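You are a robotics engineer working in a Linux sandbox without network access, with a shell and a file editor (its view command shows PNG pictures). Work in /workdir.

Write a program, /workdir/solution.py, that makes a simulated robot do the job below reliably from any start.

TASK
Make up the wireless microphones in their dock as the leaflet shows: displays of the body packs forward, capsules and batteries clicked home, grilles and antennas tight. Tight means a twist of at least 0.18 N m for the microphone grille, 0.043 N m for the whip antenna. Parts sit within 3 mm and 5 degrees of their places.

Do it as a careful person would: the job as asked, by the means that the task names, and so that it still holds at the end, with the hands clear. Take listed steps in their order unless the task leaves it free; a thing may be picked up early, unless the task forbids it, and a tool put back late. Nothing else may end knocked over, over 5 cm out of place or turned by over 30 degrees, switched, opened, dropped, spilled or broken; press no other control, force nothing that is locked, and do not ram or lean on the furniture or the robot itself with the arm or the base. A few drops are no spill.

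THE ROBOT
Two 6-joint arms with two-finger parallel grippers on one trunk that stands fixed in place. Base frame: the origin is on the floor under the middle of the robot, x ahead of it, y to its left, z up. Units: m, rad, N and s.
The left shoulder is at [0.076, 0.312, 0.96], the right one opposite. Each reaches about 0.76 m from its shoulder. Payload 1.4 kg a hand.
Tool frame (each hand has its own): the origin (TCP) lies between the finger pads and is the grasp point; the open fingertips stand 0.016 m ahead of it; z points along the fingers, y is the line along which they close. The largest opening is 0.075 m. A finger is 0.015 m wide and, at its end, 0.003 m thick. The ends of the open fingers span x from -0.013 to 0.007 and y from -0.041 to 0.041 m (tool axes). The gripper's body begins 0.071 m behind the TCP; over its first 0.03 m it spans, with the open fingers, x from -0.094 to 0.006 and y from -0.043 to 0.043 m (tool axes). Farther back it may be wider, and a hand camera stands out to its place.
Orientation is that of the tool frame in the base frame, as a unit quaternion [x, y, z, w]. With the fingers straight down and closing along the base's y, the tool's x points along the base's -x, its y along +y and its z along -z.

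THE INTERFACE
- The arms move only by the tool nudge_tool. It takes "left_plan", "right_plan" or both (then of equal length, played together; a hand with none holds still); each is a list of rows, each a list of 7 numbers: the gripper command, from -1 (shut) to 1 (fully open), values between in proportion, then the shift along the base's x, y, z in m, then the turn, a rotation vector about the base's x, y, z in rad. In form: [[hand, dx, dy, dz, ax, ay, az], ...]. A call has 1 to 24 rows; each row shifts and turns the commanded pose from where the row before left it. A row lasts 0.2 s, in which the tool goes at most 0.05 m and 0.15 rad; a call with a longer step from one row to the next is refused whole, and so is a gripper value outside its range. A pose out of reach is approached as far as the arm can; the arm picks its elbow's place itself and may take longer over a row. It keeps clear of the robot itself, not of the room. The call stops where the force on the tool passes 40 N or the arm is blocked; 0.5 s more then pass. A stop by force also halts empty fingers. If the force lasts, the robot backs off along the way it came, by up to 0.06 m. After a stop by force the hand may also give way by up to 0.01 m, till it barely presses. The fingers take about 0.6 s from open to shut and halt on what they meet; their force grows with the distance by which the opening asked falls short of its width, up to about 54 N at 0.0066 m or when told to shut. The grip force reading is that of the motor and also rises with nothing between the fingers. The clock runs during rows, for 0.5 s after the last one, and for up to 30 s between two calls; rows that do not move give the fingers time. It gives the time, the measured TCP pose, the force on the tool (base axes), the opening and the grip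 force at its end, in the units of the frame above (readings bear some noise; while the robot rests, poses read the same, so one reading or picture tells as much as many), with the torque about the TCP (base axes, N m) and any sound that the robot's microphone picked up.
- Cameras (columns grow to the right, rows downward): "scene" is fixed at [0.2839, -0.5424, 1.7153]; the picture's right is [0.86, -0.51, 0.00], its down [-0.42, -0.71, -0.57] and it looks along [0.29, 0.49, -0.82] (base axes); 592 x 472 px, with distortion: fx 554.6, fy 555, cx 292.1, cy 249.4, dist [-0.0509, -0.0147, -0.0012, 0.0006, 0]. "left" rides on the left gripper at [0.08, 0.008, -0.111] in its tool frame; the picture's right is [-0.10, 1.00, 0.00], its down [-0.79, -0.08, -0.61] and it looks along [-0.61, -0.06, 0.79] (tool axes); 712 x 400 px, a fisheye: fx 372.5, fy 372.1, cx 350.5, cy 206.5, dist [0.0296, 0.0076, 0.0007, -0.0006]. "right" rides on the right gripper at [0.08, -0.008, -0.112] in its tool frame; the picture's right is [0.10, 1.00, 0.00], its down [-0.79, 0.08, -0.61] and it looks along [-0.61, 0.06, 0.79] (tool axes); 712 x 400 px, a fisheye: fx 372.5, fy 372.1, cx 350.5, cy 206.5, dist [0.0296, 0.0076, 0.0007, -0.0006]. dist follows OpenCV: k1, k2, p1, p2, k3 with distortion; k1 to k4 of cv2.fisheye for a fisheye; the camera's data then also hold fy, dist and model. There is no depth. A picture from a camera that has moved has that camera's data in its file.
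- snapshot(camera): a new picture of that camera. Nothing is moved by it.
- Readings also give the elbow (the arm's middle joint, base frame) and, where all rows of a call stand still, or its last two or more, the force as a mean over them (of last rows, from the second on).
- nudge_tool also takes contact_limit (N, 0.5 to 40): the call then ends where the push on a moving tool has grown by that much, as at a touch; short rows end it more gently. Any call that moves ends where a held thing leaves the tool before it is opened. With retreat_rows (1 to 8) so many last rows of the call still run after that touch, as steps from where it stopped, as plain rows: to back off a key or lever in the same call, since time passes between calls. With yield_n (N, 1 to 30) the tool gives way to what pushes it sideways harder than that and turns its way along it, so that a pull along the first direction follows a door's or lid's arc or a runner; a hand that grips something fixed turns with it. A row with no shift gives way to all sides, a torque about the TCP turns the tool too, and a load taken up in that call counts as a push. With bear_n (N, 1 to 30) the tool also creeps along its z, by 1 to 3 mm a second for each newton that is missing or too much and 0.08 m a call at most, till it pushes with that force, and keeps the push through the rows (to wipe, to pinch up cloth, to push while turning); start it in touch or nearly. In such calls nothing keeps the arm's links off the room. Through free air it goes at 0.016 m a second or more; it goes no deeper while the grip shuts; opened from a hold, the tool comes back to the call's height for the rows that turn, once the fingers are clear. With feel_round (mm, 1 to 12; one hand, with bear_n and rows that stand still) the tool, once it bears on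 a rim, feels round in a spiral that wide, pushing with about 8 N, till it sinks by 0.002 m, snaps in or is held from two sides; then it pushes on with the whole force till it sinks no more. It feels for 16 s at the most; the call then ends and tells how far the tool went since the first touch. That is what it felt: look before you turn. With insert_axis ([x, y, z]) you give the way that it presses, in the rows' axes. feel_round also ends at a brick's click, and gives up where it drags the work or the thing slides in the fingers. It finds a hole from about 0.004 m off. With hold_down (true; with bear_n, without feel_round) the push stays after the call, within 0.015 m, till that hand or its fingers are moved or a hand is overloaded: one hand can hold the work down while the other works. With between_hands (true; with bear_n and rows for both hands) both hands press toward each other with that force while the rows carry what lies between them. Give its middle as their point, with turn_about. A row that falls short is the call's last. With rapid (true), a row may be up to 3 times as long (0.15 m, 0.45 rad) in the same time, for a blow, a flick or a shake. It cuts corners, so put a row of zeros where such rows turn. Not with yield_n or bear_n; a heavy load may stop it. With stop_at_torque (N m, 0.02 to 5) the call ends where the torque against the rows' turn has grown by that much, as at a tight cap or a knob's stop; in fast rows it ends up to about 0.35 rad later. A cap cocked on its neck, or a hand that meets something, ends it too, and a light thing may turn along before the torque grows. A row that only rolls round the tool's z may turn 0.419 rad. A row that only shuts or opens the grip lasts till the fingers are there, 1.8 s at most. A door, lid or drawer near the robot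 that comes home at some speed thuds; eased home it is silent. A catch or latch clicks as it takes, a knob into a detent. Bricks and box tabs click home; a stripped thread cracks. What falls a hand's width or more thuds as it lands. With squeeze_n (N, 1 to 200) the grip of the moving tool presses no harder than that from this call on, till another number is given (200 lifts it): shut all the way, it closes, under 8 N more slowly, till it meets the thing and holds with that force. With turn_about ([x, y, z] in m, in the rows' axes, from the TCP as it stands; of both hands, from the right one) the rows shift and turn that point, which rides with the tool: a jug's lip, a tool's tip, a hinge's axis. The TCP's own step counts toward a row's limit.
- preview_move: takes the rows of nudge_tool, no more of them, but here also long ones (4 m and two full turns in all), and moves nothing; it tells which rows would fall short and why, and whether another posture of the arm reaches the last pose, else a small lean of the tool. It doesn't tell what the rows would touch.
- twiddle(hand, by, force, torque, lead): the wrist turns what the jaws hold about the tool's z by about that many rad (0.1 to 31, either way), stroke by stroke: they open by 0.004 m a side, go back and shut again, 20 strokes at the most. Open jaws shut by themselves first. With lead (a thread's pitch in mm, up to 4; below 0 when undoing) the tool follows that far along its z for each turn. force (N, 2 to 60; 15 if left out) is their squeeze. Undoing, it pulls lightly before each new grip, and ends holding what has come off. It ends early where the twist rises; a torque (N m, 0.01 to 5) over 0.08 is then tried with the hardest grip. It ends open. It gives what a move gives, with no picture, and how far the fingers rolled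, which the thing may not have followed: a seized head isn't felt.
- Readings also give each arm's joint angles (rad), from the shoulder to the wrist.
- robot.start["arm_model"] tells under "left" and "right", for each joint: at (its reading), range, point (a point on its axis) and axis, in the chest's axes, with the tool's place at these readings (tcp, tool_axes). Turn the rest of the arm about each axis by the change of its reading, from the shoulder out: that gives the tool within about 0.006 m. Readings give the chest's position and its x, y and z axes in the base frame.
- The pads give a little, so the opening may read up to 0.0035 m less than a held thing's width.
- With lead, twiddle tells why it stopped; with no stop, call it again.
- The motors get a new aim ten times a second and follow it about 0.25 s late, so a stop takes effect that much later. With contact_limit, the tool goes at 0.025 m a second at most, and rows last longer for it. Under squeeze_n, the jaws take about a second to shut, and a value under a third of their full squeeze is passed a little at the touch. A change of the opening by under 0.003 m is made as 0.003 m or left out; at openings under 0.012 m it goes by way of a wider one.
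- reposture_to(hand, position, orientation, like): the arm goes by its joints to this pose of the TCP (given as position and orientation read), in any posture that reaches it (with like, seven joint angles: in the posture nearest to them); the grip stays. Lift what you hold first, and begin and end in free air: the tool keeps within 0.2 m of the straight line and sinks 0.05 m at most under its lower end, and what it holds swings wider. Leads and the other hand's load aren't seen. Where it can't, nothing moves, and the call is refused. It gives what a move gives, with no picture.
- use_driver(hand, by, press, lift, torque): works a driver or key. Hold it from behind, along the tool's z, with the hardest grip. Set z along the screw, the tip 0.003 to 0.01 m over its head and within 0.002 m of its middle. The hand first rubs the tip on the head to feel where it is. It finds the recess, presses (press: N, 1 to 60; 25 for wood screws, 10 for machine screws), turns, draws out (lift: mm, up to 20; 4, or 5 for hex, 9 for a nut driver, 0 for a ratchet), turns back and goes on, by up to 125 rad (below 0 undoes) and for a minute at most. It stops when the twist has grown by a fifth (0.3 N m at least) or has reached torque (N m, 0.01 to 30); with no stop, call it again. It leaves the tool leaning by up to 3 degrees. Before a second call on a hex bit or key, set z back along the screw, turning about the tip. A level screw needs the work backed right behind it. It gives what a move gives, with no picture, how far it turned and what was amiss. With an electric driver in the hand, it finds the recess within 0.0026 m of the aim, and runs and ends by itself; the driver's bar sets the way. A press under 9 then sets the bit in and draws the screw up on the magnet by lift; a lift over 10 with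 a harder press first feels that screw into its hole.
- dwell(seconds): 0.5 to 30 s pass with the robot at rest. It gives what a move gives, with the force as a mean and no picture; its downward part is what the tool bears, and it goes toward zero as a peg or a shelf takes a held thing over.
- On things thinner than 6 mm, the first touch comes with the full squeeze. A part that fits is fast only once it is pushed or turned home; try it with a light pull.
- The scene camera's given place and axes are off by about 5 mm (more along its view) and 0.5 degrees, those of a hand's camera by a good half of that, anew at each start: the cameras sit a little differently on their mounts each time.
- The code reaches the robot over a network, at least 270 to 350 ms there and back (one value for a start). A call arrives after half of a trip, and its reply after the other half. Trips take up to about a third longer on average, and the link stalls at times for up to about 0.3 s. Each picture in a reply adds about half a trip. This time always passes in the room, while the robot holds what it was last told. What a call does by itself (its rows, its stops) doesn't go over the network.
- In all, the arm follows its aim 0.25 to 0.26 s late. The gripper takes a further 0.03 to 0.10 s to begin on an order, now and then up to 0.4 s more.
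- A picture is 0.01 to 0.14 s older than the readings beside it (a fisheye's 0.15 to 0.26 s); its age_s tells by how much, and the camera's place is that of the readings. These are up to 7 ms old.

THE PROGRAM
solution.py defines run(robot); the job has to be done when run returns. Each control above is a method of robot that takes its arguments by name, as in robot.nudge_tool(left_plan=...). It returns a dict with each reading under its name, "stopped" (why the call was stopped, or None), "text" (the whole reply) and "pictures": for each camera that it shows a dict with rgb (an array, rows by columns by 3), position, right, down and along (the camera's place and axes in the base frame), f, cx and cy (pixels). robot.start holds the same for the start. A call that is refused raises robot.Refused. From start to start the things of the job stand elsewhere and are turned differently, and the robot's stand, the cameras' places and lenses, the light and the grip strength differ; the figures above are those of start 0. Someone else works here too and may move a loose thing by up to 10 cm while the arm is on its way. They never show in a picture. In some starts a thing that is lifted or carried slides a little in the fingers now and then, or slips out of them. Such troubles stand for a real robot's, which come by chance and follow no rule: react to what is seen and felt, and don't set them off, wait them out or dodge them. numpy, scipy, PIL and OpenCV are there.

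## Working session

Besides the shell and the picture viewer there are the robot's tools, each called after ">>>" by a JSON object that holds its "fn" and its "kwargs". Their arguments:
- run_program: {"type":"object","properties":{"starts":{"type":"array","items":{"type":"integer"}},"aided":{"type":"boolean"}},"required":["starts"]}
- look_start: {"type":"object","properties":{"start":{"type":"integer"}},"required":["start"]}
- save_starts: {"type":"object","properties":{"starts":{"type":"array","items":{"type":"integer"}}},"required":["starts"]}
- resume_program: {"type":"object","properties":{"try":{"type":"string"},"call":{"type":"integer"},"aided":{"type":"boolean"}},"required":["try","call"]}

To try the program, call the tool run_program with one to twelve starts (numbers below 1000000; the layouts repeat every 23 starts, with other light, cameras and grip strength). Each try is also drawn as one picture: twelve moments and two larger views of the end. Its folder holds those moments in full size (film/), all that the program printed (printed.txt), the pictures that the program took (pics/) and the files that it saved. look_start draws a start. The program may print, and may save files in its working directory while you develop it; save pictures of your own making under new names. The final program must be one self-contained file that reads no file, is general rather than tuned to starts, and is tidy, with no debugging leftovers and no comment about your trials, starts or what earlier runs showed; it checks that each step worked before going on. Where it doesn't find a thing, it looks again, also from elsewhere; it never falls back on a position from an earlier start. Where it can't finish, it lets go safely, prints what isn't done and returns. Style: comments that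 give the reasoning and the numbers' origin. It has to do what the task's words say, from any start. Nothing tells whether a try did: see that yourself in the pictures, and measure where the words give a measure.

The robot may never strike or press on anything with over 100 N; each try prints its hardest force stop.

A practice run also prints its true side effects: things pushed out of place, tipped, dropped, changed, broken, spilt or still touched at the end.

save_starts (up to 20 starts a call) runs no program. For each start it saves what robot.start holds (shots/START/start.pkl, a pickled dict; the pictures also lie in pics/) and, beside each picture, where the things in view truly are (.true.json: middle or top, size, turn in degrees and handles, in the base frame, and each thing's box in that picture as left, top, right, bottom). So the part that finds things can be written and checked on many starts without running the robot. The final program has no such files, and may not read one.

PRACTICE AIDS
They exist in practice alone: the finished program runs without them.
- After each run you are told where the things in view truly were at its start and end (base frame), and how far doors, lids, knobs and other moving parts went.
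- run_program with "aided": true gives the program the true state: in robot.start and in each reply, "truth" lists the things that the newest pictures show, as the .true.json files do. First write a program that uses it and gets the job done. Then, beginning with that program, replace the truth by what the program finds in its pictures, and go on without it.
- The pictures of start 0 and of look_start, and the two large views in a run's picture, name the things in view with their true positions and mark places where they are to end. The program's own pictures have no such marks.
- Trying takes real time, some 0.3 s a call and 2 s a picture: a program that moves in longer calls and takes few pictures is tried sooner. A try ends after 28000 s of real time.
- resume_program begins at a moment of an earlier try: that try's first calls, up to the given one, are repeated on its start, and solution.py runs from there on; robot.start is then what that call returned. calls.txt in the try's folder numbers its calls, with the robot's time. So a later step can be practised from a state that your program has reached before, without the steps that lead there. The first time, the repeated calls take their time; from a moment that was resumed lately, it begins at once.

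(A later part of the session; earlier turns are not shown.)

```bash
cd /workdir && for f in dbg.py common.py x4.py x5.py x6.py x7.py shapefit.py t6.py rect.py offline.py ovs.py build.sh crops.py; do echo "### $f"; cat dev/$f; done
```

```text
### dbg.py


# ---------------- development helpers (not in the final program) ----------------
import pickle, time, os
np.set_printoptions(precision=1, suppress=True, linewidth=200)
TRUE_SHAPES = {'charging dock': DOCK, 'parts holder': HOLDER, 'microphone handle': HANDLE, 'red channel ring': RED_RING,
               'blue channel ring': BLUE_RING, 'microphone capsule': CAPSULE, 'microphone grille': GRILLE, 'whip antenna': ANTENNA,
               'slim battery': BATTERY, 'black body pack': BLACK_PACK, 'beige body pack': BEIGE_PACK, 'leaflet': LEAFLET}
def true_pose(t):
    shape = TRUE_SHAPES[t['name']]; yaw = t['yaw'] * DEG
    if shape is LEAFLET: return shift(*t['centre'][:2], TABLE_Z) @ rot_z(yaw) @ shift(0, -0.0965, 0)
    if t['tilt'] < 20:
        return shift(*t['centre'][:2], t['foot_top_z'][0]) @ rot_z(yaw) @ shift(-shape.centre[0], -shape.centre[1], 0)
    return resting(shape, RESTS[shape][0], t['centre'], yaw + {HANDLE: 90, CAPSULE: 0, BATTERY: -90, ANTENNA: 0}[shape] * DEG)
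def things_from_truth(world, truth):
    for t in truth:
        if t['name'] in TRUE_SHAPES and not any(x.shape is TRUE_SHAPES[t['name']] and np.linalg.norm(x.middle[:2] - t['centre'][:2]) < .02 + .1*(x.shape is LEAFLET) for x in world.things):
            world.things.append(Thing(world, TRUE_SHAPES[t['name']], true_pose(t), RESTING * [2, 2, 1, 1, 1, 2]))
def overlay(view, bodies, count, scale=2):
    im = cv2.resize(view.rgb, None, fx=scale, fy=scale, interpolation=cv2.INTER_CUBIC)
    e = Edges(view, bodies, range(count), 2.5)
    if len(e.owner):
        for u in (view.project(e.points(bodies)) + 0.5) * scale - 0.5:
            cv2.circle(im, (int(round(u[0] * 8)), int(round(u[1] * 8))), 5, (255, 255, 0), -1, cv2.LINE_8, 3)
    return im[::-1, ::-1] if view.fisheye else im
class Spy:
    """Wraps the robot: logs calls."""
    def __init__(s, robot): s.r = robot; s.start = robot.start; s.Refused = robot.Refused; s.n = 0; s.truth = robot.start.get('truth'); s.log = []; s.t = 0
    def __getattr__(s, name):
        def call(**kw):
            r = getattr(s.r, name)(**kw); s.n += 1
            s.truth = r.get('truth'); s.last = r
            if name == 'snapshot': s.picture = r['pictures'][kw['camera']]
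            s.log.append((name, kw, {k: v for k, v in r.items() if k != 'pictures'}))
            s.t = r.get('time', s.t)
            extra = [l for l in r['text'].split('\n') if not l.startswith(('time', 'left', 'right', 'chest', 'taken'))]
            if name != 'snapshot' and (r['stopped'] or any(w in r['text'] for w in ('sound', 'short', 'heard', 'click'))): print('   [%d] %s' % (s.n, ' | '.join(extra)[:400]))
            return r
        return call
LOOKS = [0]
_look = World.look
def look_logged(self, arm, view=None):
    t0 = time.process_time(); seen = _look(self, arm, view); LOOKS[0] += 1; k = LOOKS[0]; view = self.view
    bodies = [(t.shape, t.T) for t in self.things] + arm.bodies()[::-1] + self.other(arm).bodies()
    os.makedirs('ov', exist_ok=True)
    cv2.imwrite('ov/%03d.jpg' % k, overlay(view, bodies, len(self.things) + 2)[..., ::-1])
    pickle.dump(dict(picture=self.robot.picture, T=view.T, bodies=[(s.name, T) for s, T in bodies], truth=self.robot.truth, width=arm.width, side=arm.side), open('ov/%03d.pkl' % k, 'wb'))
    bad = ['%s %.0f/%.2f' % (f.shape.name, n, a) for f, (n, a) in seen.items() if n > 8 and a < 0.6]
    print('   look %d [%d] %s %.1fs' % (k, self.robot.n, arm.side, time.process_time() - t0), 'poor:' + ', '.join(bad) if bad else '')
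    return seen
World.look = look_logged
def vs_truth(world, thing):
    c = [t for t in world.robot.truth or [] if TRUE_SHAPES.get(t['name']) is thing.shape]
    if not c: return 'no truth'
    t = min(c, key=lambda t: np.linalg.norm(t['centre'] - thing.middle))
    return 'true %s c=%s z=%s yaw %s tilt %s; est-true %s' % (thing.name, t['centre'], t['foot_top_z'], t['yaw'], t['tilt'], (thing.middle - t['centre']) * 1e3)
def _ids(robot):
    ids = {k: v for k, v in globals().items() if isinstance(v, (Shape, Grasps)) or (isinstance(v, type) and v.__module__ == Shape.__module__)}
    ids.update({'f0': FINGERS[0], 'f1': FINGERS[1], 'robot': robot}); return ids
def checkpoint(robot, obj):
    back = {id(v): k for k, v in _ids(robot).items()}
    class P(pickle.Pickler):
        def persistent_id(s, o): return back.get(id(o))
    with open('ck%d.pkl' % robot.n, 'wb') as f: P(f).dump(obj)
    print('CHECKPOINT', robot.n)
def restore(robot, run, n):
    import glob; ids = _ids(robot)
    class U(pickle.Unpickler):
        def persistent_load(s, k): return ids[k]
    robot.n = n
    return U(open(glob.glob('/workdir/runs/%s*/ck%d.pkl' % (run, n))[0], 'rb')).load()
def tr(world, *things):
    out = []
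    for thing in things:
        c = [t for t in world.robot.truth or [] if TRUE_SHAPES.get(t['name']) is thing.shape]
        t = min(c, key=lambda t: np.linalg.norm(t['centre'] - thing.middle)) if c else None
        out.append('%s(%.0f %.0f %.0f y%.0f t%.0f)' % (thing.name[:6], *np.array(t['centre']) * 1e3, t['yaw'], t['tilt']) if t else '-')
    return ' '.join(out)
import builtins
_OUT = []
def print(*a, **k):
    if not _OUT: _OUT.append(open('dbg.txt', 'w', buffering=1) if '/runs/' in os.getcwd() or not os.path.exists('NOTES.md') else None)
    builtins.print(*a, file=_OUT[0])
### common.py
def probe(arm, seat, heights, *watch, **kw):
    thing = arm.load
    for h in heights:
        said = arm.follow(arm.line(H.tool_for(arm, seat() @ shift(0, 0, h * MM))), speed=0.25, free=False, rest=2, **kw)
        print('   aim %.0f at' % h, gap(thing.T, seat()) * 1e3, 'F', arm.robot.last[arm.side + '_mean force'], 'w %.1f' % (arm.width * 1e3), tr(H.world, thing, *watch), said)
    return said
def survey(w, robot):
    for arm, s in zip(w.arms, (1, -1)):
        for hd, r, z, t, roll in ((-0.5, 0.36, 0.97, 15, 0), (-0.55, 0.45, 0.96, 35, -0.5), (0.1, 0.42, 0.95, 25, -0.7), (-0.6, 0.54, 0.93, 50, 0.1)):
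            T = shift(BASE[arm.side][0] + r * np.cos(hd), BASE[arm.side][1] + s * r * np.sin(hd), z) @ leaning(s * (hd + roll), t * DEG)
            H.travel(arm, arm.joints(T)); v = w.snap(arm); things_from_truth(w, robot.truth); w.look(arm, v)
        H.park(arm)
### x4.py
def probe(arm, seat, heights, *watch, **kw):
    thing = arm.load
    for h in heights:
        said = arm.follow(arm.line(H.tool_for(arm, seat() @ shift(0, 0, h * MM))), speed=0.25, free=False, rest=2, **kw)
        print('   aim %.0f at' % h, gap(thing.T, seat()) * 1e3, 'F', arm.force, 'w %.1f' % (arm.width * 1e3), tr(H.world, thing, *watch))
    return said
def survey(w, robot):
    for arm, s in zip(w.arms, (1, -1)):
        for hd, r, z, t, roll in ((-0.5, 0.36, 0.97, 15, 0), (-0.55, 0.45, 0.96, 35, -0.5), (0.1, 0.42, 0.95, 25, -0.7), (-0.6, 0.54, 0.93, 50, 0.1)):
            T = shift(BASE[arm.side][0] + r * np.cos(hd), BASE[arm.side][1] + s * r * np.sin(hd), z) @ leaning(s * (hd + roll), t * DEG)
            H.travel(arm, arm.joints(T)); v = w.snap(arm); things_from_truth(w, robot.truth); w.look(arm, v)
        H.park(arm)
def run(robot):
    global H
    robot = Spy(robot); w = World(robot); H = Hands(w); things_from_truth(w, robot.truth)
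    try:
        survey(w, robot)
        dock = w.all(DOCK)[0]; handle = w.all(HANDLE)[0]
        base = lambda: dock.T @ shift(SOCKETS[0][0] * MM, SOCKETS[0][1] * MM, 0.010)
        arm, spin = H.fetch(handle, base, 0.036, 40)
        seat = lambda: base() @ spin
        H.enter(arm, seat, 0.036, 1 * MM)
        probe(arm, seat, (20, 0, -4))
        H.let_go(arm, dock, spread_of((0.5, 0.5, .2), (.2, .2, 0.1)), inverse(dock.T) @ seat()); w.look(arm); print(vs_truth(w, handle))
        for shape, z, entry, sq, hs in ((RED_RING, 135, 20, 15, (16, 8, 0)), (CAPSULE, 155.5, 8, 30, (4, 1)), (GRILLE, 147, 36, 30, (25, 15, 10, 5, 0, -5))):
            thing = min(w.all(shape), key=lambda t: -t.middle[1])
            base = lambda: handle.T @ shift(0, 0, z * MM)
            arm, spin = H.fetch(thing, base, entry * MM, sq)
            seat = lambda: base() @ spin
            eyes = H.enter(arm, seat, entry * MM, 0.5 * MM); print(vs_truth(w, thing))
            checkpoint(robot, (w, arm, thing, handle, spin))
            probe(arm, seat, hs, handle)
            if shape is CAPSULE:
                for f in (6, 10, 13, 15, 17, 18):
                    if 'snap' in probe(arm, seat, (0,), push=(-f * UP, seat()[:3, 3])): break
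                arm.follow([arm.joints(H.tool_for(arm, seat()))], free=False)
            if shape is GRILLE: break
            H.let_go(arm, handle, spread_of(.3, (.3, .3, 0.1)), inverse(handle.T) @ seat()); w.look(arm); print(vs_truth(w, thing))
        w.look(arm)
        checkpoint(robot, (w, arm, thing, handle, spin))
    finally:
        pickle.dump(robot.log, open('log.pkl', 'wb'))
### x5.py
def run(robot):
    global H
    robot = Spy(robot); w, arm, holder, thing, handle, G, a0, a1, door = restore(robot, '020', 255); H = Hands(w)
    at = lambda a, dz=0: thing.T @ rot_z(a * DEG) @ G
    def arc(a, b, dz=0, **k):
        n = int(abs(b - a) / 6) + 1
        return arm.follow(arm.joints(np.array([at(x, dz) for x in np.linspace(a, b, n + 1)[1:]])), free=False, **k)
    a0, a1, now = a0 / DEG, a1 / DEG, door / DEG
    def say(tag, said=''):
        holder.take(robot.last); print(tag, 'gf', robot.last[arm.side + '_grasp_force'], robot.last[holder.side + '_grasp_force'], 'T %.2f holder %.2f' % (arm.torque[2], holder.torque[2]), 'F', arm.force, holder.force, tr(w, thing, handle), said)
    holder.shut(200)
    for sq in (5, 5, 5):
        arc(now, a1); arm.shut(sq); said = arc(a1, a0, speed=0.7); now = a0; say('low'); arm.open_to(0.059)
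    arc(now, a1); arm.shut(200); say('shut')
    for a in np.arange(a1, a0, -2.5): say('%.0f' % (a - a1), arc(a, a - 2.5))
    for k in range(4):
        arm.open_to(0.059); arc(a0, a1); arm.shut(200); say('fast', arc(a1, a0))
    w.look(arm)
### x6.py
def probe(arm, seat, heights, *watch, **kw):
    thing = arm.load
    for h in heights:
        said = arm.follow(arm.line(H.tool_for(arm, seat() @ shift(0, 0, h * MM))), speed=0.25, free=False, rest=2, **kw)
        print('   aim %.0f at' % h, gap(thing.T, seat()) * 1e3, 'F', robot_.last[arm.side + '_mean force'], 'w %.1f' % (arm.width * 1e3), tr(H.world, thing, *watch), said)
    return said
def survey(w, robot):
    for arm, s in zip(w.arms, (1, -1)):
        for hd, r, z, t, roll in ((-0.5, 0.36, 0.97, 15, 0), (-0.55, 0.45, 0.96, 35, -0.5), (0.1, 0.42, 0.95, 25, -0.7), (-0.6, 0.54, 0.93, 50, 0.1)):
            T = shift(BASE[arm.side][0] + r * np.cos(hd), BASE[arm.side][1] + s * r * np.sin(hd), z) @ leaning(s * (hd + roll), t * DEG)
            H.travel(arm, arm.joints(T)); v = w.snap(arm); things_from_truth(w, robot.truth); w.look(arm, v)
        H.park(arm)
def run(robot):
    global H, robot_
    robot_ = robot = Spy(robot); w = World(robot); H = Hands(w); things_from_truth(w, robot.truth)
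    survey(w, robot)
    dock = w.all(DOCK)[0]; pack = w.all(BLACK_PACK)[0]
    base = lambda: dock.T @ shift(POCKETS[0][0] * MM, (POCKETS[0][1] - 2) * MM, 0.010)
    arm, spin = H.fetch(pack, base, 0.036, 40)
    seat = lambda: base() @ spin
    H.enter(arm, seat, 0.036, 0.7 * MM); checkpoint(robot, (w, arm, pack, dock, spin))
    probe(arm, seat, (30, 20, 10, 4, 0, -4, -8), dock)
    H.let_go(arm, dock, spread_of((1, 1, 3), (.5, .5, 1))); w.look(arm); print(vs_truth(w, pack), pack.local[:3, 3] * 1e3)
    w.look(w.other(arm)); print(pack.local[:3, 3] * 1e3)
    thing = w.all(ANTENNA)[0]
    base = lambda: pack.T @ shift(0.0215, 0, 0.081)
    arm, spin = H.fetch(thing, base, 0.008, 15)
    seat = lambda: base() @ spin
    H.enter(arm, seat, 0.008, 0.5 * MM); checkpoint(robot, (w, arm, thing, pack, spin))
    probe(arm, seat, (6, 3, 0, -3), pack)
    w.look(arm); w.look(w.other(arm))
    checkpoint(robot, (w, arm, thing, pack, spin))
### x7.py
def run(robot):
    global H
    robot = Spy(robot); w = World(robot); H = Hands(w); things_from_truth(w, robot.truth)
    survey(w, robot)
    dock = w.all(DOCK)[0]
    jobs = [(place(dock.T, (x * MM, 0, 0.046)), (80, 55, 35)) for x in (-122, -46, 32, 112)]
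    for shape in (HANDLE, RED_RING, CAPSULE, GRILLE, BEIGE_PACK, BLACK_PACK, ANTENNA, BATTERY):
        for t in w.all(shape)[:2 if shape is CAPSULE else 1]: jobs.append((t.middle, (80, 40, 25, 20, 20)))
    jobs.append((place(w.all(HOLDER)[0].T, (0.03, 0, 0.016)), (80,)))
    for arm in w.arms:
        for p, elevations in jobs:
            if (p[1] > 0.03) != (arm.side == 'left'): continue
            used = []
            for el in elevations:
                ok = H.go_and_view(arm, [p], lambda a, e, d: 25 * d + 4 * np.abs(e - el * DEG) + sum(2.5 * np.exp(-(wrap(a - u) / 0.7) ** 2) for u in used))
                v = arm.camera.T[:3, 3] - p
                if el < 70: used.append(np.arctan2(v[1], v[0]))
                print(ok, p * 1e3, 'd %.0f el %.0f az %.0f' % (np.linalg.norm(v) * 1e3, np.arcsin(unit(v)[2]) / DEG, np.arctan2(v[1], v[0]) / DEG)); w.look(arm)
        H.park(arm)
### shapefit.py
from crops import *
from scipy.spatial import cKDTree
np.set_printoptions(precision=2)
_init=Solid.__init__
def init(self,corners,*a,**k): _init(self,corners,*a,**k); self.corners=np.asarray(corners,float)*MM
Solid.__init__=init
class Lite:
    def __init__(s,name,solids):
        s.name,s.solids=name,solids; V=np.vstack([x.corners for x in solids]); s.centre=(V.max(0)+V.min(0))/2; s.radius=np.linalg.norm(V-s.centre,axis=1).max()
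def shapefit(name,make,p0,sig,E,maxd=0.33,free=(1.5,1.5,.05,.05,.05,1.5),per_view=(.25,.25,.25,.15,.15,.15),iters=6,pick=None,show=True):
    p0=np.array(p0,float); p=p0.copy(); sig=np.broadcast_to(sig,p.shape)+1e-6; obs=[]; inst=[]
    for e in E:
        v=View(e['picture'],e['T']); B=bodies_of(e)
        for i,(s,T) in enumerate(B):
            c=place(T,s.centre)
            if s.name==name and np.linalg.norm(c-v.eye)<maxd and v.shows(v.project(c),-40) and (pick is None or pick(T,e)):
                k=[j for j,U in enumerate(inst) if np.linalg.norm(place(U,s.centre)-c)<.008 and angle_between(U[:3,2],T[:3,2])<.1 and e.get('src')==inst_src[j]]
                if not k: inst.append(T); inst_src.append(e.get('src')) if len(inst)>1 else globals().update(inst_src=[e.get('src')]); k=[len(inst)-1]
                obs.append((v,B,i,k[0]))
    n=len(p); xi=np.zeros((len(inst),6)); xv=np.zeros((len(obs),6)); N=n+6*len(inst)+6*len(obs)
    pr=np.r_[sig,np.tile(spread_of(free[:3],free[3:]),len(inst)),np.tile(spread_of(per_view[:3],per_view[3:]),len(obs))]
    for it in range(iters):
        S=make(*p); D=[[(b.corners-a.corners)/.01 for a,b in zip(S,make(*(p+.01*e)))] for e in np.eye(n)]; sh=Lite(name,S)
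        pts=[];dis=[]; u=np.linspace(0,1,41)[:,None,None]
        for k,s in enumerate(S):
            idx=cKDTree(s.corners).query(s.ends)[1]; pts.append((s.ends[:,0]*u+s.ends[:,1]*(1-u)).reshape(-1,3))
            dis.append(np.stack([(d[k][idx[:,0]]*u+d[k][idx[:,1]]*(1-u)).reshape(-1,3) for d in D],-1))
        tree=cKDTree(np.vstack(pts)); dis=np.vstack(dis); H=np.diag(pr**-2.); g=-np.r_[p-p0,xi.ravel(),xv.ravel()]/pr**2; reach=[6,4,3,2.5,2,2,2,2][it]; ag=[]
        for m,(v,B,i,k) in enumerate(obs):
            T=moved(inst[k],xi[k]+xv[m]); B[i]=(sh,T); ed=Edges(v,B,[i],2.0)
            if len(ed.owner)<5: continue
            P=ed.points(B); J=ed.rates(v,P); off,st=ed.search(v,v.project(P),np.full(len(P),reach)); sc=max(reach*.35,.7)
            l=st*np.exp(-.5*(off/sc)**2); w=l/(l.sum(1,keepdims=True)+.1)*ed.weight[:,None]/(2*sc)**2
            A=np.c_[np.einsum('nd,ndk->nk',J[:,:3]@T[:3,:3],dis[tree.query(ed.local)[1]]),np.tile(J@adjoint(np.eye(3),T[:3,3]),2)]
            ix=np.r_[np.arange(n),n+6*k+np.arange(6),n+6*len(inst)+6*m+np.arange(6)]
            H[np.ix_(ix,ix)]+=A.T@(A*w.sum(1)[:,None]); g[ix]+=A.T@(w*off).sum(1); ag.append(np.sum(ed.weight*((np.abs(off)<1.2)&(st>.2)).any(1))/ed.weight.sum())
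        d=np.linalg.solve(H,g)*1.3; p+=d[:n]; xi+=d[n:n+6*len(inst)].reshape(-1,6); xv+=d[n+6*len(inst):].reshape(-1,6)
    print(name,len(obs),'views',len(inst),'inst agree %.2f'%np.mean(ag),'\n  p',p,'\n  sd',np.sqrt(np.diag(np.linalg.inv(H))[:n]))
    ims=[]
    for v,B,i,k in sorted(obs,key=lambda o:np.linalg.norm(place(o[1][o[2]][1],sh.centre)-o[0].eye))[:10:2]:
        ims.append(crop2(v,B,i,320))
    while len(ims)<5: ims.append(0*ims[0])
    ROWS.append(np.hstack(ims)); cv2.imwrite('view/a.png',np.vstack(ROWS)[...,::-1])
    return p
ROWS=[]
def crop2(v,B,i,size):
    s,T=B[i]; c=place(T,s.centre); u=v.project(c); rad=s.radius*1.1/np.linalg.norm(c-v.eye)*372
    k=size/(2*rad); M=np.array([[-k,0,size/2+k*u[0]],[0,-k,size/2+k*u[1]]]); im=cv2.warpAffine(v.rgb,M,(size,size),flags=cv2.INTER_CUBIC)
    im=(255*(im/255.)**0.75).astype(np.uint8); ed=Edges(v,B,[i],max(7/k,1))
    for p in v.project(ed.points(B))@M[:,:2].T+M[:,2]: cv2.circle(im,(int(p[0]*8),int(p[1]*8)),6,(255,255,0),-1,cv2.LINE_8,3)
    return im
def sources(*names):
    out=[]
    for n in names:
        for e in entries(n): e['src']=n; out.append(e)
    return out
### t6.py
from shapefit import *
E=sources('dev/posed17.pkl','013')
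def grille(rc,zc,r1,r2,r3,r4,r5,r6,r7,r8,zb0,zb1,rb):
    return [lathe([(r1,zc),(r2,17),(r3,23),(r4,31),(r5,39),(r6,46),(r7,52),(r8,56)],(50,50,56)),tube(rc,0,zc,(85,115,95),trust=.3),tube(rb,zb0,zb1,(140,145,145),trust=.5)]
shapefit('grille',grille,[17.2,12,17.5,20.3,22.6,23.3,22.4,19.6,13.5,4,29,33,23.6],1.5,E,free=(3,3,.05,.05,.05,.1))
shapefit('holder',lambda a,b,h,c,sx,sy,x0,x1:[block(a,b,c,0,h,(225,223,220))]+[patch((x-sx,x+sx),(-sy,sy),h,(130,130,125),trust=.5) for x in (x0,x1)],[84,28,16,4,8,19,18,62],1,sources('013'),maxd=.45)
shapefit('black pack',lambda a,b,h,c,sx,sy,x0,x1,y0,y1:[block(a,b,c,0,h,(42,42,42)),tube(3,h,89,GOLD,at=(sx,sy)),patch((x0,x1),(y0,y1),h,(20,18,15)),brick((-22,22),(-b-.1,-b),(57,73),(125,150,115),flat=True),brick((-11,11),(b,16),(6,70),(105,115,110),trust=.5)],[32,12,82,3,22,0,-27,10,-7,7],1,E,maxd=.4)
shapefit('antenna',lambda a,z1,z2,b,z3,t:[lathe([(a,0),(a,z1),(b+.1,z2)],(15,15,15)),tube(b,z2,z3,(15,15,15)),tube(t,z3,84,(15,15,15))],[6.4,30,39,2,78,2.7],1.5,E,maxd=.4,free=(2,2,.05,.05,.05,.1))
### rect.py
# rect.py RUN cols px_per_mm  idx:shape:plane:u0,u1,v0,v1 ...   plane z46 (u=x,v=y) | y-12 (u=x,v=z) | x32 (u=y,v=z) | f (facing camera, through the axis)
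from crops import *
def rect(e,name,plane,box,k):
    v=View(e['picture'],e['T']); B=[(s,T) for s,T in bodies_of(e) if s.name.startswith(name)]
    s,T=min(B,key=lambda b:np.linalg.norm(v.project(place(b[1],b[0].centre))-(350,115))+1e3*np.linalg.norm(place(b[1],b[0].centre)-v.eye))
    u0,u1,v0,v1=box; U,V=np.meshgrid(np.arange(u0,u1,1/k)+.5/k,np.arange(v1,v0,-1/k)-.5/k)
    if plane=='f':
        d=place(inverse(T),v.eye); T=T@rot_z(np.arctan2(d[1],d[0])+np.pi/2); plane='y0'
    c=float(plane[1:])+0*U; P=np.stack({'z':(U,V,c),'y':(U,c,V),'x':(c,U,V)}[plane[0]],-1)*MM
    im=cv2.remap(v.rgb,v.project(P@T[:3,:3].T+T[:3,3]).astype(np.float32),None,cv2.INTER_CUBIC); im=(255*(im/255.)**0.7).astype(np.uint8)
    for u in range(int(np.ceil(u0/5))*5,int(u1),5):
        for w in range(int(np.ceil(v0/5))*5,int(v1),5): cv2.circle(im,(int((u-u0)*k),int((v1-w)*k)),1 if u%10 or w%10 else 2,(0,255,255) if u%10 or w%10 else (255,0,255),-1)
        if u%10==0: cv2.putText(im,str(u),(int((u-u0)*k)-8,10),0,.35,(255,255,0),1)
    for w in range(int(np.ceil(v0/10))*10,int(v1),10): cv2.putText(im,str(w),(0,int((v1-w)*k)+4),0,.35,(255,255,0),1)
    return im
if __name__=='__main__':
    d=sorted(glob.glob(f'runs/{sys.argv[1]}*'))[-1]; cols=int(sys.argv[2]); ims=[]
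    for a in sys.argv[4:]:
        i,name,plane,box=a.split(':'); ims.append(rect(pickle.load(open(f'{d}/ov/{int(i):03d}.pkl','rb')),name,plane,[float(x) for x in box.split(',')],float(sys.argv[3])))
    rows=[ims[i:i+cols] for i in range(0,len(ims),cols)]
    rows=[np.hstack([np.pad(m,((0,max(x.shape[0] for x in r)-m.shape[0]),(0,2),(0,0))) for m in r]) for r in rows]
    cv2.imwrite('view/a.png',np.vstack([np.pad(r,((0,2),(0,max(x.shape[1] for x in rows)-r.shape[1]),(0,0))) for r in rows])[...,::-1])
### offline.py
# offline world from a saved start
import sys,pickle,json,glob
sys.path[:0]=['dev']
def load(*extra):
    G={}
    src=''.join(open(f).read() for f in sorted(glob.glob('/workdir/src/[a-y]_*.py'))+['/workdir/dev/dbg.py',*extra])
    open('/tmp/all.py','w').write(src); exec(compile(src,'/tmp/all.py','exec'),G); G['World'].look=G['_look']; return G
class Fake:
    class Refused(Exception): pass
    def __init__(s,n):
        s.start=pickle.load(open(f'/workdir/shots/{n}/start.pkl','rb'))
        s.truth=[t for c in ('scene','left','right') for t in json.load(open(f'/workdir/shots/{n}/pics/000_{c}.true.json'))['things']]
### ovs.py
import sys,glob,cv2,numpy as np
# ovs.py RUN cols scale crop|- idx...
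d=sorted(glob.glob(f'runs/{sys.argv[1]}*'))[-1]; cols=int(sys.argv[2]); sc=float(sys.argv[3]); ims=[]
for k in sys.argv[5:]:
    im=cv2.imread(f'{d}/ov/{int(k):03d}.jpg')
    if sys.argv[4]!='-': x0,y0,x1,y1=[2*int(v) for v in sys.argv[4].split(',')]; im=im[y0:y1,x0:x1]
    im=cv2.resize(im,None,fx=sc/2,fy=sc/2,interpolation=cv2.INTER_AREA); cv2.putText(im,k,(3,15),0,.6,(0,255,255),2); ims.append(im)
while len(ims)%cols: ims.append(0*ims[0])
cv2.imwrite('view/a.png',np.vstack([np.hstack(ims[i:i+cols]) for i in range(0,len(ims),cols)]))
### build.sh
#!/bin/sh
cd /workdir; cat src/[a-y]_*.py dev/dbg.py "$@" > solution.py; python3 -m py_compile solution.py
### crops.py
# crops.py SOURCE name count size : closest views of a shape, with overlay and without
from offline import *
globals().update(load())
SHAPES={s.name:s for s in list(TRUE_SHAPES.values())+[PALM]}
def bodies_of(e):
    f=iter(FINGERS*2); return [(next(f) if n=='finger' else SHAPES[n],T) for n,T in e['bodies']]
def entries(src):
    if src.endswith('.pkl'): return pickle.load(open(src,'rb'))
    return [pickle.load(open(f,'rb')) for f in sorted(glob.glob(sorted(glob.glob(f'runs/{src}*'))[-1]+'/ov/*.pkl'))]
def crop(e,i,size,radius=None,centre=None):
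    v=View(e['picture'],e['T']); B=bodies_of(e); s,T=B[i]; c=place(T,s.centre if centre is None else centre); u=v.project(c); rad=(radius or s.radius)*1.1/np.linalg.norm(c-v.eye)*372
    k=size/(2*rad); M=np.array([[-k,0,size/2+k*u[0]],[0,-k,size/2+k*u[1]]]); im=cv2.warpAffine(v.rgb,M,(size,size),flags=cv2.INTER_CUBIC)
    im=(255*(im/255.)**0.75).astype(np.uint8); ed=Edges(v,B,[i],max(7/k,1))
    if len(ed.owner):
        for p in v.project(ed.points(B))@M[:,:2].T+M[:,2]: cv2.circle(im,(int(p[0]*8),int(p[1]*8)),6,(255,255,0),-1,cv2.LINE_8,3)
    return im
if __name__=='__main__':
    E=entries(sys.argv[1]); count,size=int(sys.argv[2]),int(sys.argv[3]); rows=[]
    for name in sys.argv[4:]:
        c=[]
        for e in E:
            v=View(e['picture'],e['T'])
            for i,(s,T) in enumerate(bodies_of(e)):
                if s.name==name and v.shows(v.project(place(T,s.centre)),50): c.append((np.linalg.norm(place(T,s.centre)-v.eye),e,i))
        c.sort(key=lambda x:x[0]); rows.append(np.hstack([crop(e,i,size) for d,e,i in c[:count]]))
    cv2.imwrite('view/a.png',np.vstack(rows)[...,::-1])
```

View /workdir/start0/pics/000_scene.png

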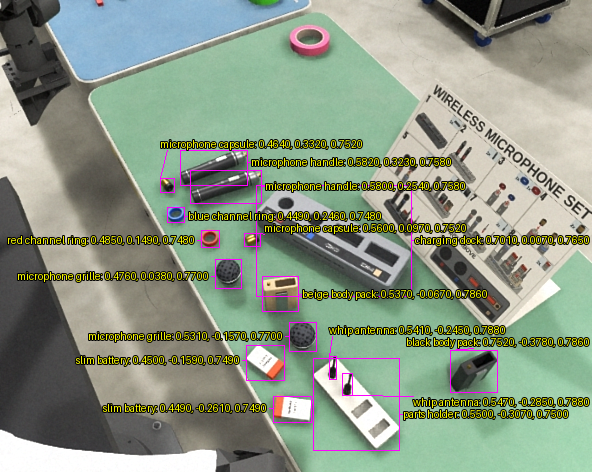

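```bash
cd /workdir && cat > dev/t8.py <<'E'
from shapefit import *
E=sources('023')
PV=(1,1,1,.4,.4,.4)
def dock(a,b,c,s0,s1,sy,sr,p0,p1,pw,py0,py1,tx,ty0,ty1,q0,q1,q2,qw,qy0,qy1):
    return ([block(a,b,c,0,46,(165,170,182),creases=True),patch((-tx,tx),(ty0,ty1),46,(58,58,64))]+[spot(sr,46,HOLE,at=(s,sy),trust=.5) for s in (s0,s1)]
      +[patch((x-pw,x+pw),(py0,py1),46,HOLE,trust=.5) for x in (p0,p1)]
      +[patch((x-qw,x+qw),(qy0,qy1),46.1,col) for x,col in ((q0,(215,65,60)),(q1,(65,115,220)),(q2,(210,195,165)))])
shapefit('dock',dock,[162,50,12,-123,-47,8.5,16.5,31,112,33,-4,24.5,152,-45,-21,-107,-31,127.5,6.3,-40,-26],1.5,E,maxd=.4,per_view=PV,iters=8)
def pack(col):
    return lambda a,b,h,c,sx,sy,sr,sh,x0,x1,y0,y1,dx,dz0,dz1,cx,cy,cz0,cz1:[block(a,b,c,0,h,col),tube(sr,h,sh,GOLD,at=(sx,sy)),patch((x0,x1),(y0,y1),h,(20,18,15)),brick((-dx,dx),(-b-.1,-b),(dz0,dz1),(125,150,115),flat=True),brick((-cx,cx),(b,cy),(cz0,cz1),(105,115,110),trust=.5)]
for n,col in (('beige pack',(205,170,120)),('black pack',(42,42,42))):
    shapefit(n,pack(col),[32,12,81,3,21.7,0,3,89,-27.3,9.5,-7,7,21.5,56.5,74.5,11,16,4,68],1.5,E,maxd=.3,per_view=PV,iters=8)
E
time python3 dev/t8.py
```

```text
dock 31 views 1 inst agree 0.64 
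  p [ 161.74   49.37   10.05 -122.2   -47.57    7.9    15.78   30.37  112.32   34.26   -4.67   24.24  152.25  -45.47  -21.66 -106.71  -30.48  127.41    6.14  -40.69  -26.41] 
  sd [0.16 0.06 0.19 0.16 0.16 0.07 0.04 0.13 0.15 0.08 0.07 0.08 0.17 0.07 0.06 0.16 0.17 0.18 0.04 0.08 0.08]
beige pack 15 views 1 inst agree 0.71 
  p [ 31.96  11.81  81.27   4.33  21.88  -0.01   2.83  87.82 -26.97   9.55  -6.81   7.8   24.35  56.61  75.94  11.1   15.43   1.47  68.  ] 
  sd [0.12 0.06 0.17 0.31 0.14 0.1  0.07 0.22 0.19 0.16 0.12 0.14 1.07 1.24 1.01 0.09 0.1  0.29 0.3 ]
black pack 9 views 1 inst agree 0.86 
  p [ 32.07  11.94  81.02   4.46  22.7    0.43   2.36  88.11 -27.12   9.28  -7.67   7.07  21.24  56.69  73.99  13.2   15.98   4.32  68.27] 
  sd [0.12 0.07 0.22 0.32 0.17 0.17 0.1  0.31 0.24 0.22 0.15 0.15 0.1  0.2  0.23 0.82 0.15 0.9  0.84]
real	0m4.313s
user	0m4.483s
sys	0m0.146s
```

View /workdir/view/a.png

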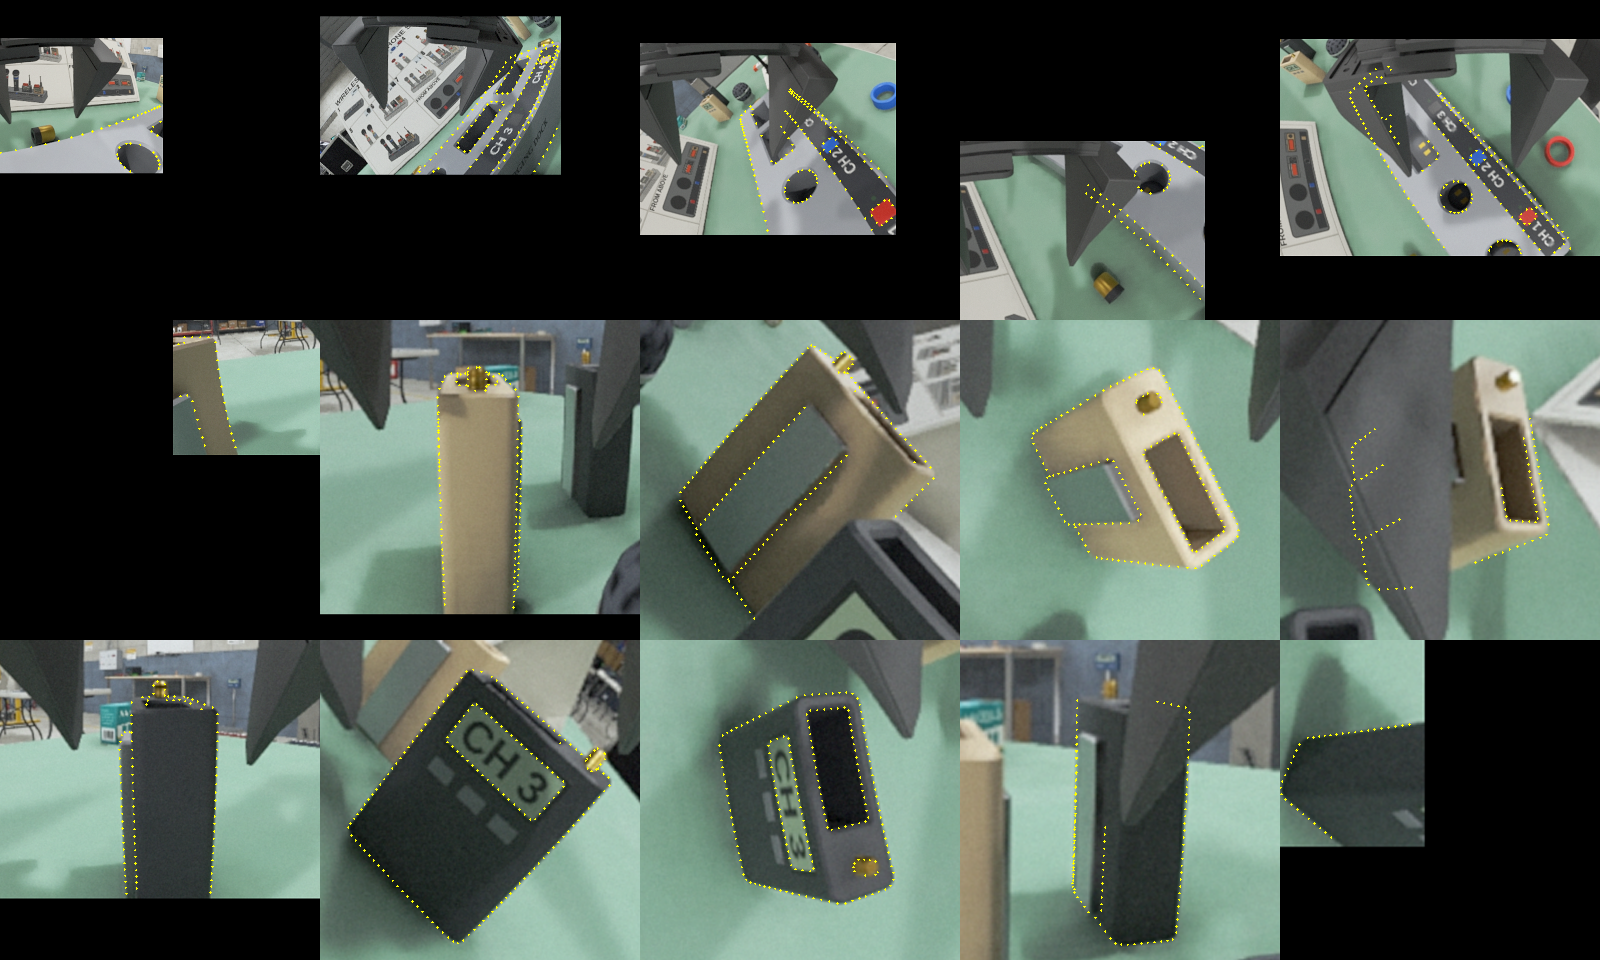

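```bash
cd /workdir && python3 - <<'E'
import re
s=open('dev/crops.py').read()
s=s.replace("f=iter(FINGERS*2)","f=iter(FINGERS[::-1]+FINGERS)")
open('dev/crops.py','w').write(s)
import json,glob,collections
S=collections.defaultdict(set)
for f in glob.glob('shots/*/pics/*.true.json'):
    for t in json.load(open(f))['things']:
        S[t['name']].add(tuple(t['size']) if 'size' in t else None)
for k,v in S.items(): print(k,len(v),sorted(v)[:5])
E
cat > dev/t9.py <<'E'
from crops import *
import sys
# t9.py size idx:name ... raw enlarged crops (no overlay)
d=sorted(glob.glob(f'runs/{sys.argv[1]}*'))[-1]; size=int(sys.argv[3]); cols=int(sys.argv[2]); ims=[]
for a in sys.argv[4:]:
    i,name=a.split(':'); e=pickle.load(open(f'{d}/ov/{int(i):03d}.pkl','rb')); v=View(e['picture'],e['T']); B=bodies_of(e)
    k=min([k for k,(s,T) in enumerate(B) if s.name.startswith(name)],key=lambda k:np.linalg.norm(place(B[k][1],B[k][0].centre)-v.eye))
    ims.append(crop(e,k,size))
while len(ims)%cols: ims.append(0*ims[0])
cv2.imwrite('view/a.png',np.vstack([np.hstack(ims[i:i+cols]) for i in range(0,len(ims),cols)])[...,::-1])
E
python3 dev/t9.py 023 5 300 25:caps 26:caps 27:caps 28:caps 29:caps 36:caps 37:caps 38:caps 39:caps 40:caps 21:red 22:red 23:red 24:red 44:grille
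```

```text
charging dock 1 [(0.324, 0.1, 0.046)]
microphone handle 1 [(0.034, 0.034, 0.163)]
red channel ring 1 [(0.035, 0.035, 0.012)]
blue channel ring 1 [(0.035, 0.035, 0.012)]
black body pack 1 [(0.064, 0.028, 0.089)]
beige body pack 1 [(0.064, 0.028, 0.089)]
microphone capsule 1 [(0.02, 0.02, 0.026)]
microphone grille 1 [(0.047, 0.047, 0.056)]
whip antenna 1 [(0.013, 0.013, 0.084)]
slim battery 1 [(0.036, 0.014, 0.063)]
parts holder 1 [(0.168, 0.056, 0.016)]
```

View /workdir/view/a.png

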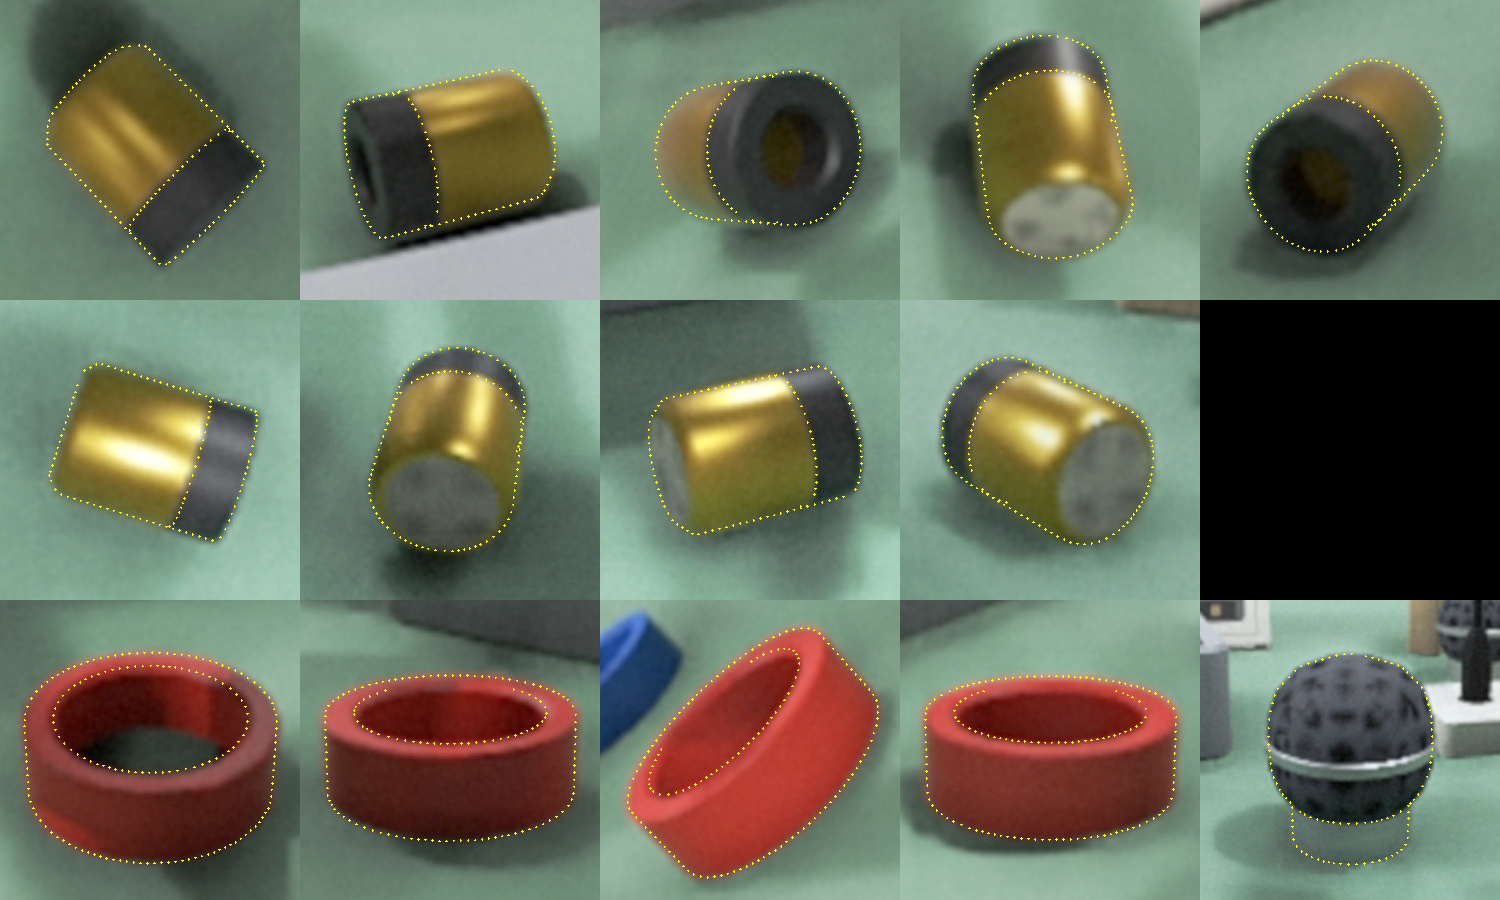

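```bash
cd /workdir && cat > dev/t8.py <<'E'
from shapefit import *
E=sources('023')
PV=(1,1,1,.4,.4,.4)
shapefit('capsule',lambda r0,r1,z0,zb,z1,r2,z2,r3:[lathe([(r0-.7,z0),(r0,z0+.7),(r0,zb)],(45,45,48)),lathe([(r1,zb),(r1,z1),(r2,z2)],GOLD),spot(r3,z2,(140,150,135),trust=.5)],[10,10,0,7,24,8.3,26,8],[1,1,.01,1,1.5,1.5,1.5,1],E,maxd=.25,per_view=PV,iters=8,free=(2,2,.1,.1,.1,4))
shapefit('red ring',lambda r,h,c,ri:[lathe([(r-c,0),(r,c),(r,h-c),(r-c,h)],(200,45,35)),spot(ri,h,(90,70,55),trust=.5)],[17.5,12,.6,13.5],[1,1,.3,1],E,maxd=.25,per_view=PV,iters=8)
shapefit('handle',lambda c,r0,r1,z1,r2,z2,r3,z3,r4,z4:[lathe([(r0-c,0),(r0,c),(r1,z1)],(55,55,62)),lathe([(r2,z1),(r2,z2),(r3,z3)],(150,155,160)),tube(r4,z3,z4,GOLD)],[1.5,15,17,135,12.4,153.5,11,155.5,4.4,163],[1,1,1,1,1,1,1,1,1,.3],E,maxd=.25,per_view=PV,iters=8,free=(2,2,.3,.3,.3,2))
shapefit('antenna',lambda a,z1,z2,b,b2,z3,t,z4:[lathe([(a,0),(a,z1),(b+.1,z2)],(15,15,15)),lathe([(b,z2),(b2,z3)],(15,15,15)),lathe([(b2,z3),(t,z3+2),(t*.6,z4)],(15,15,15))],[6.4,30,39,2.2,2,79,2.7,84],1.5,E,maxd=.25,free=(2,2,.05,.5,.5,.1),per_view=PV,iters=8)
shapefit('battery',lambda a,b,c,z1,z2:[block(a,b,c,0,z1,(225,222,218)),block(a,b,c,z1,z2,(240,85,45))],[18,7,2,49,63],1,E,maxd=.25,per_view=PV,iters=8)
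E
time python3 dev/t8.py
```

```text
capsule 21 views 2 inst agree 0.80 
  p [10.35 10.2  -0.    7.78 24.31  8.91 26.03  8.44] 
  sd [0.04 0.04 0.01 0.08 0.2  0.14 0.09 0.09]
red ring 5 views 1 inst agree 0.95 
  p [17.81 11.69  0.19 13.52] 
  sd [0.09 0.16 0.15 0.14]
handle 9 views 3 inst agree 0.59 
  p [  0.61  14.85  17.07 134.9   12.53 154.29  10.94 156.44   4.73 162.98] 
  sd [0.39 0.07 0.09 0.27 0.14 0.62 0.46 0.29 0.15 0.25]
antenna 40 views 2 inst agree 0.89 
  p [ 6.58 34.61 44.84  2.03  2.03 79.85  2.17 87.3 ] 
  sd [0.02 0.23 0.23 0.02 0.02 0.29 0.04 0.89]
battery 10 views 1 inst agree 0.91 
  p [18.09  7.07  2.23 48.36 61.51] 
  sd [0.1  0.07 0.27 0.17 0.21]
real	0m3.891s
user	0m4.132s
sys	0m0.167s
```

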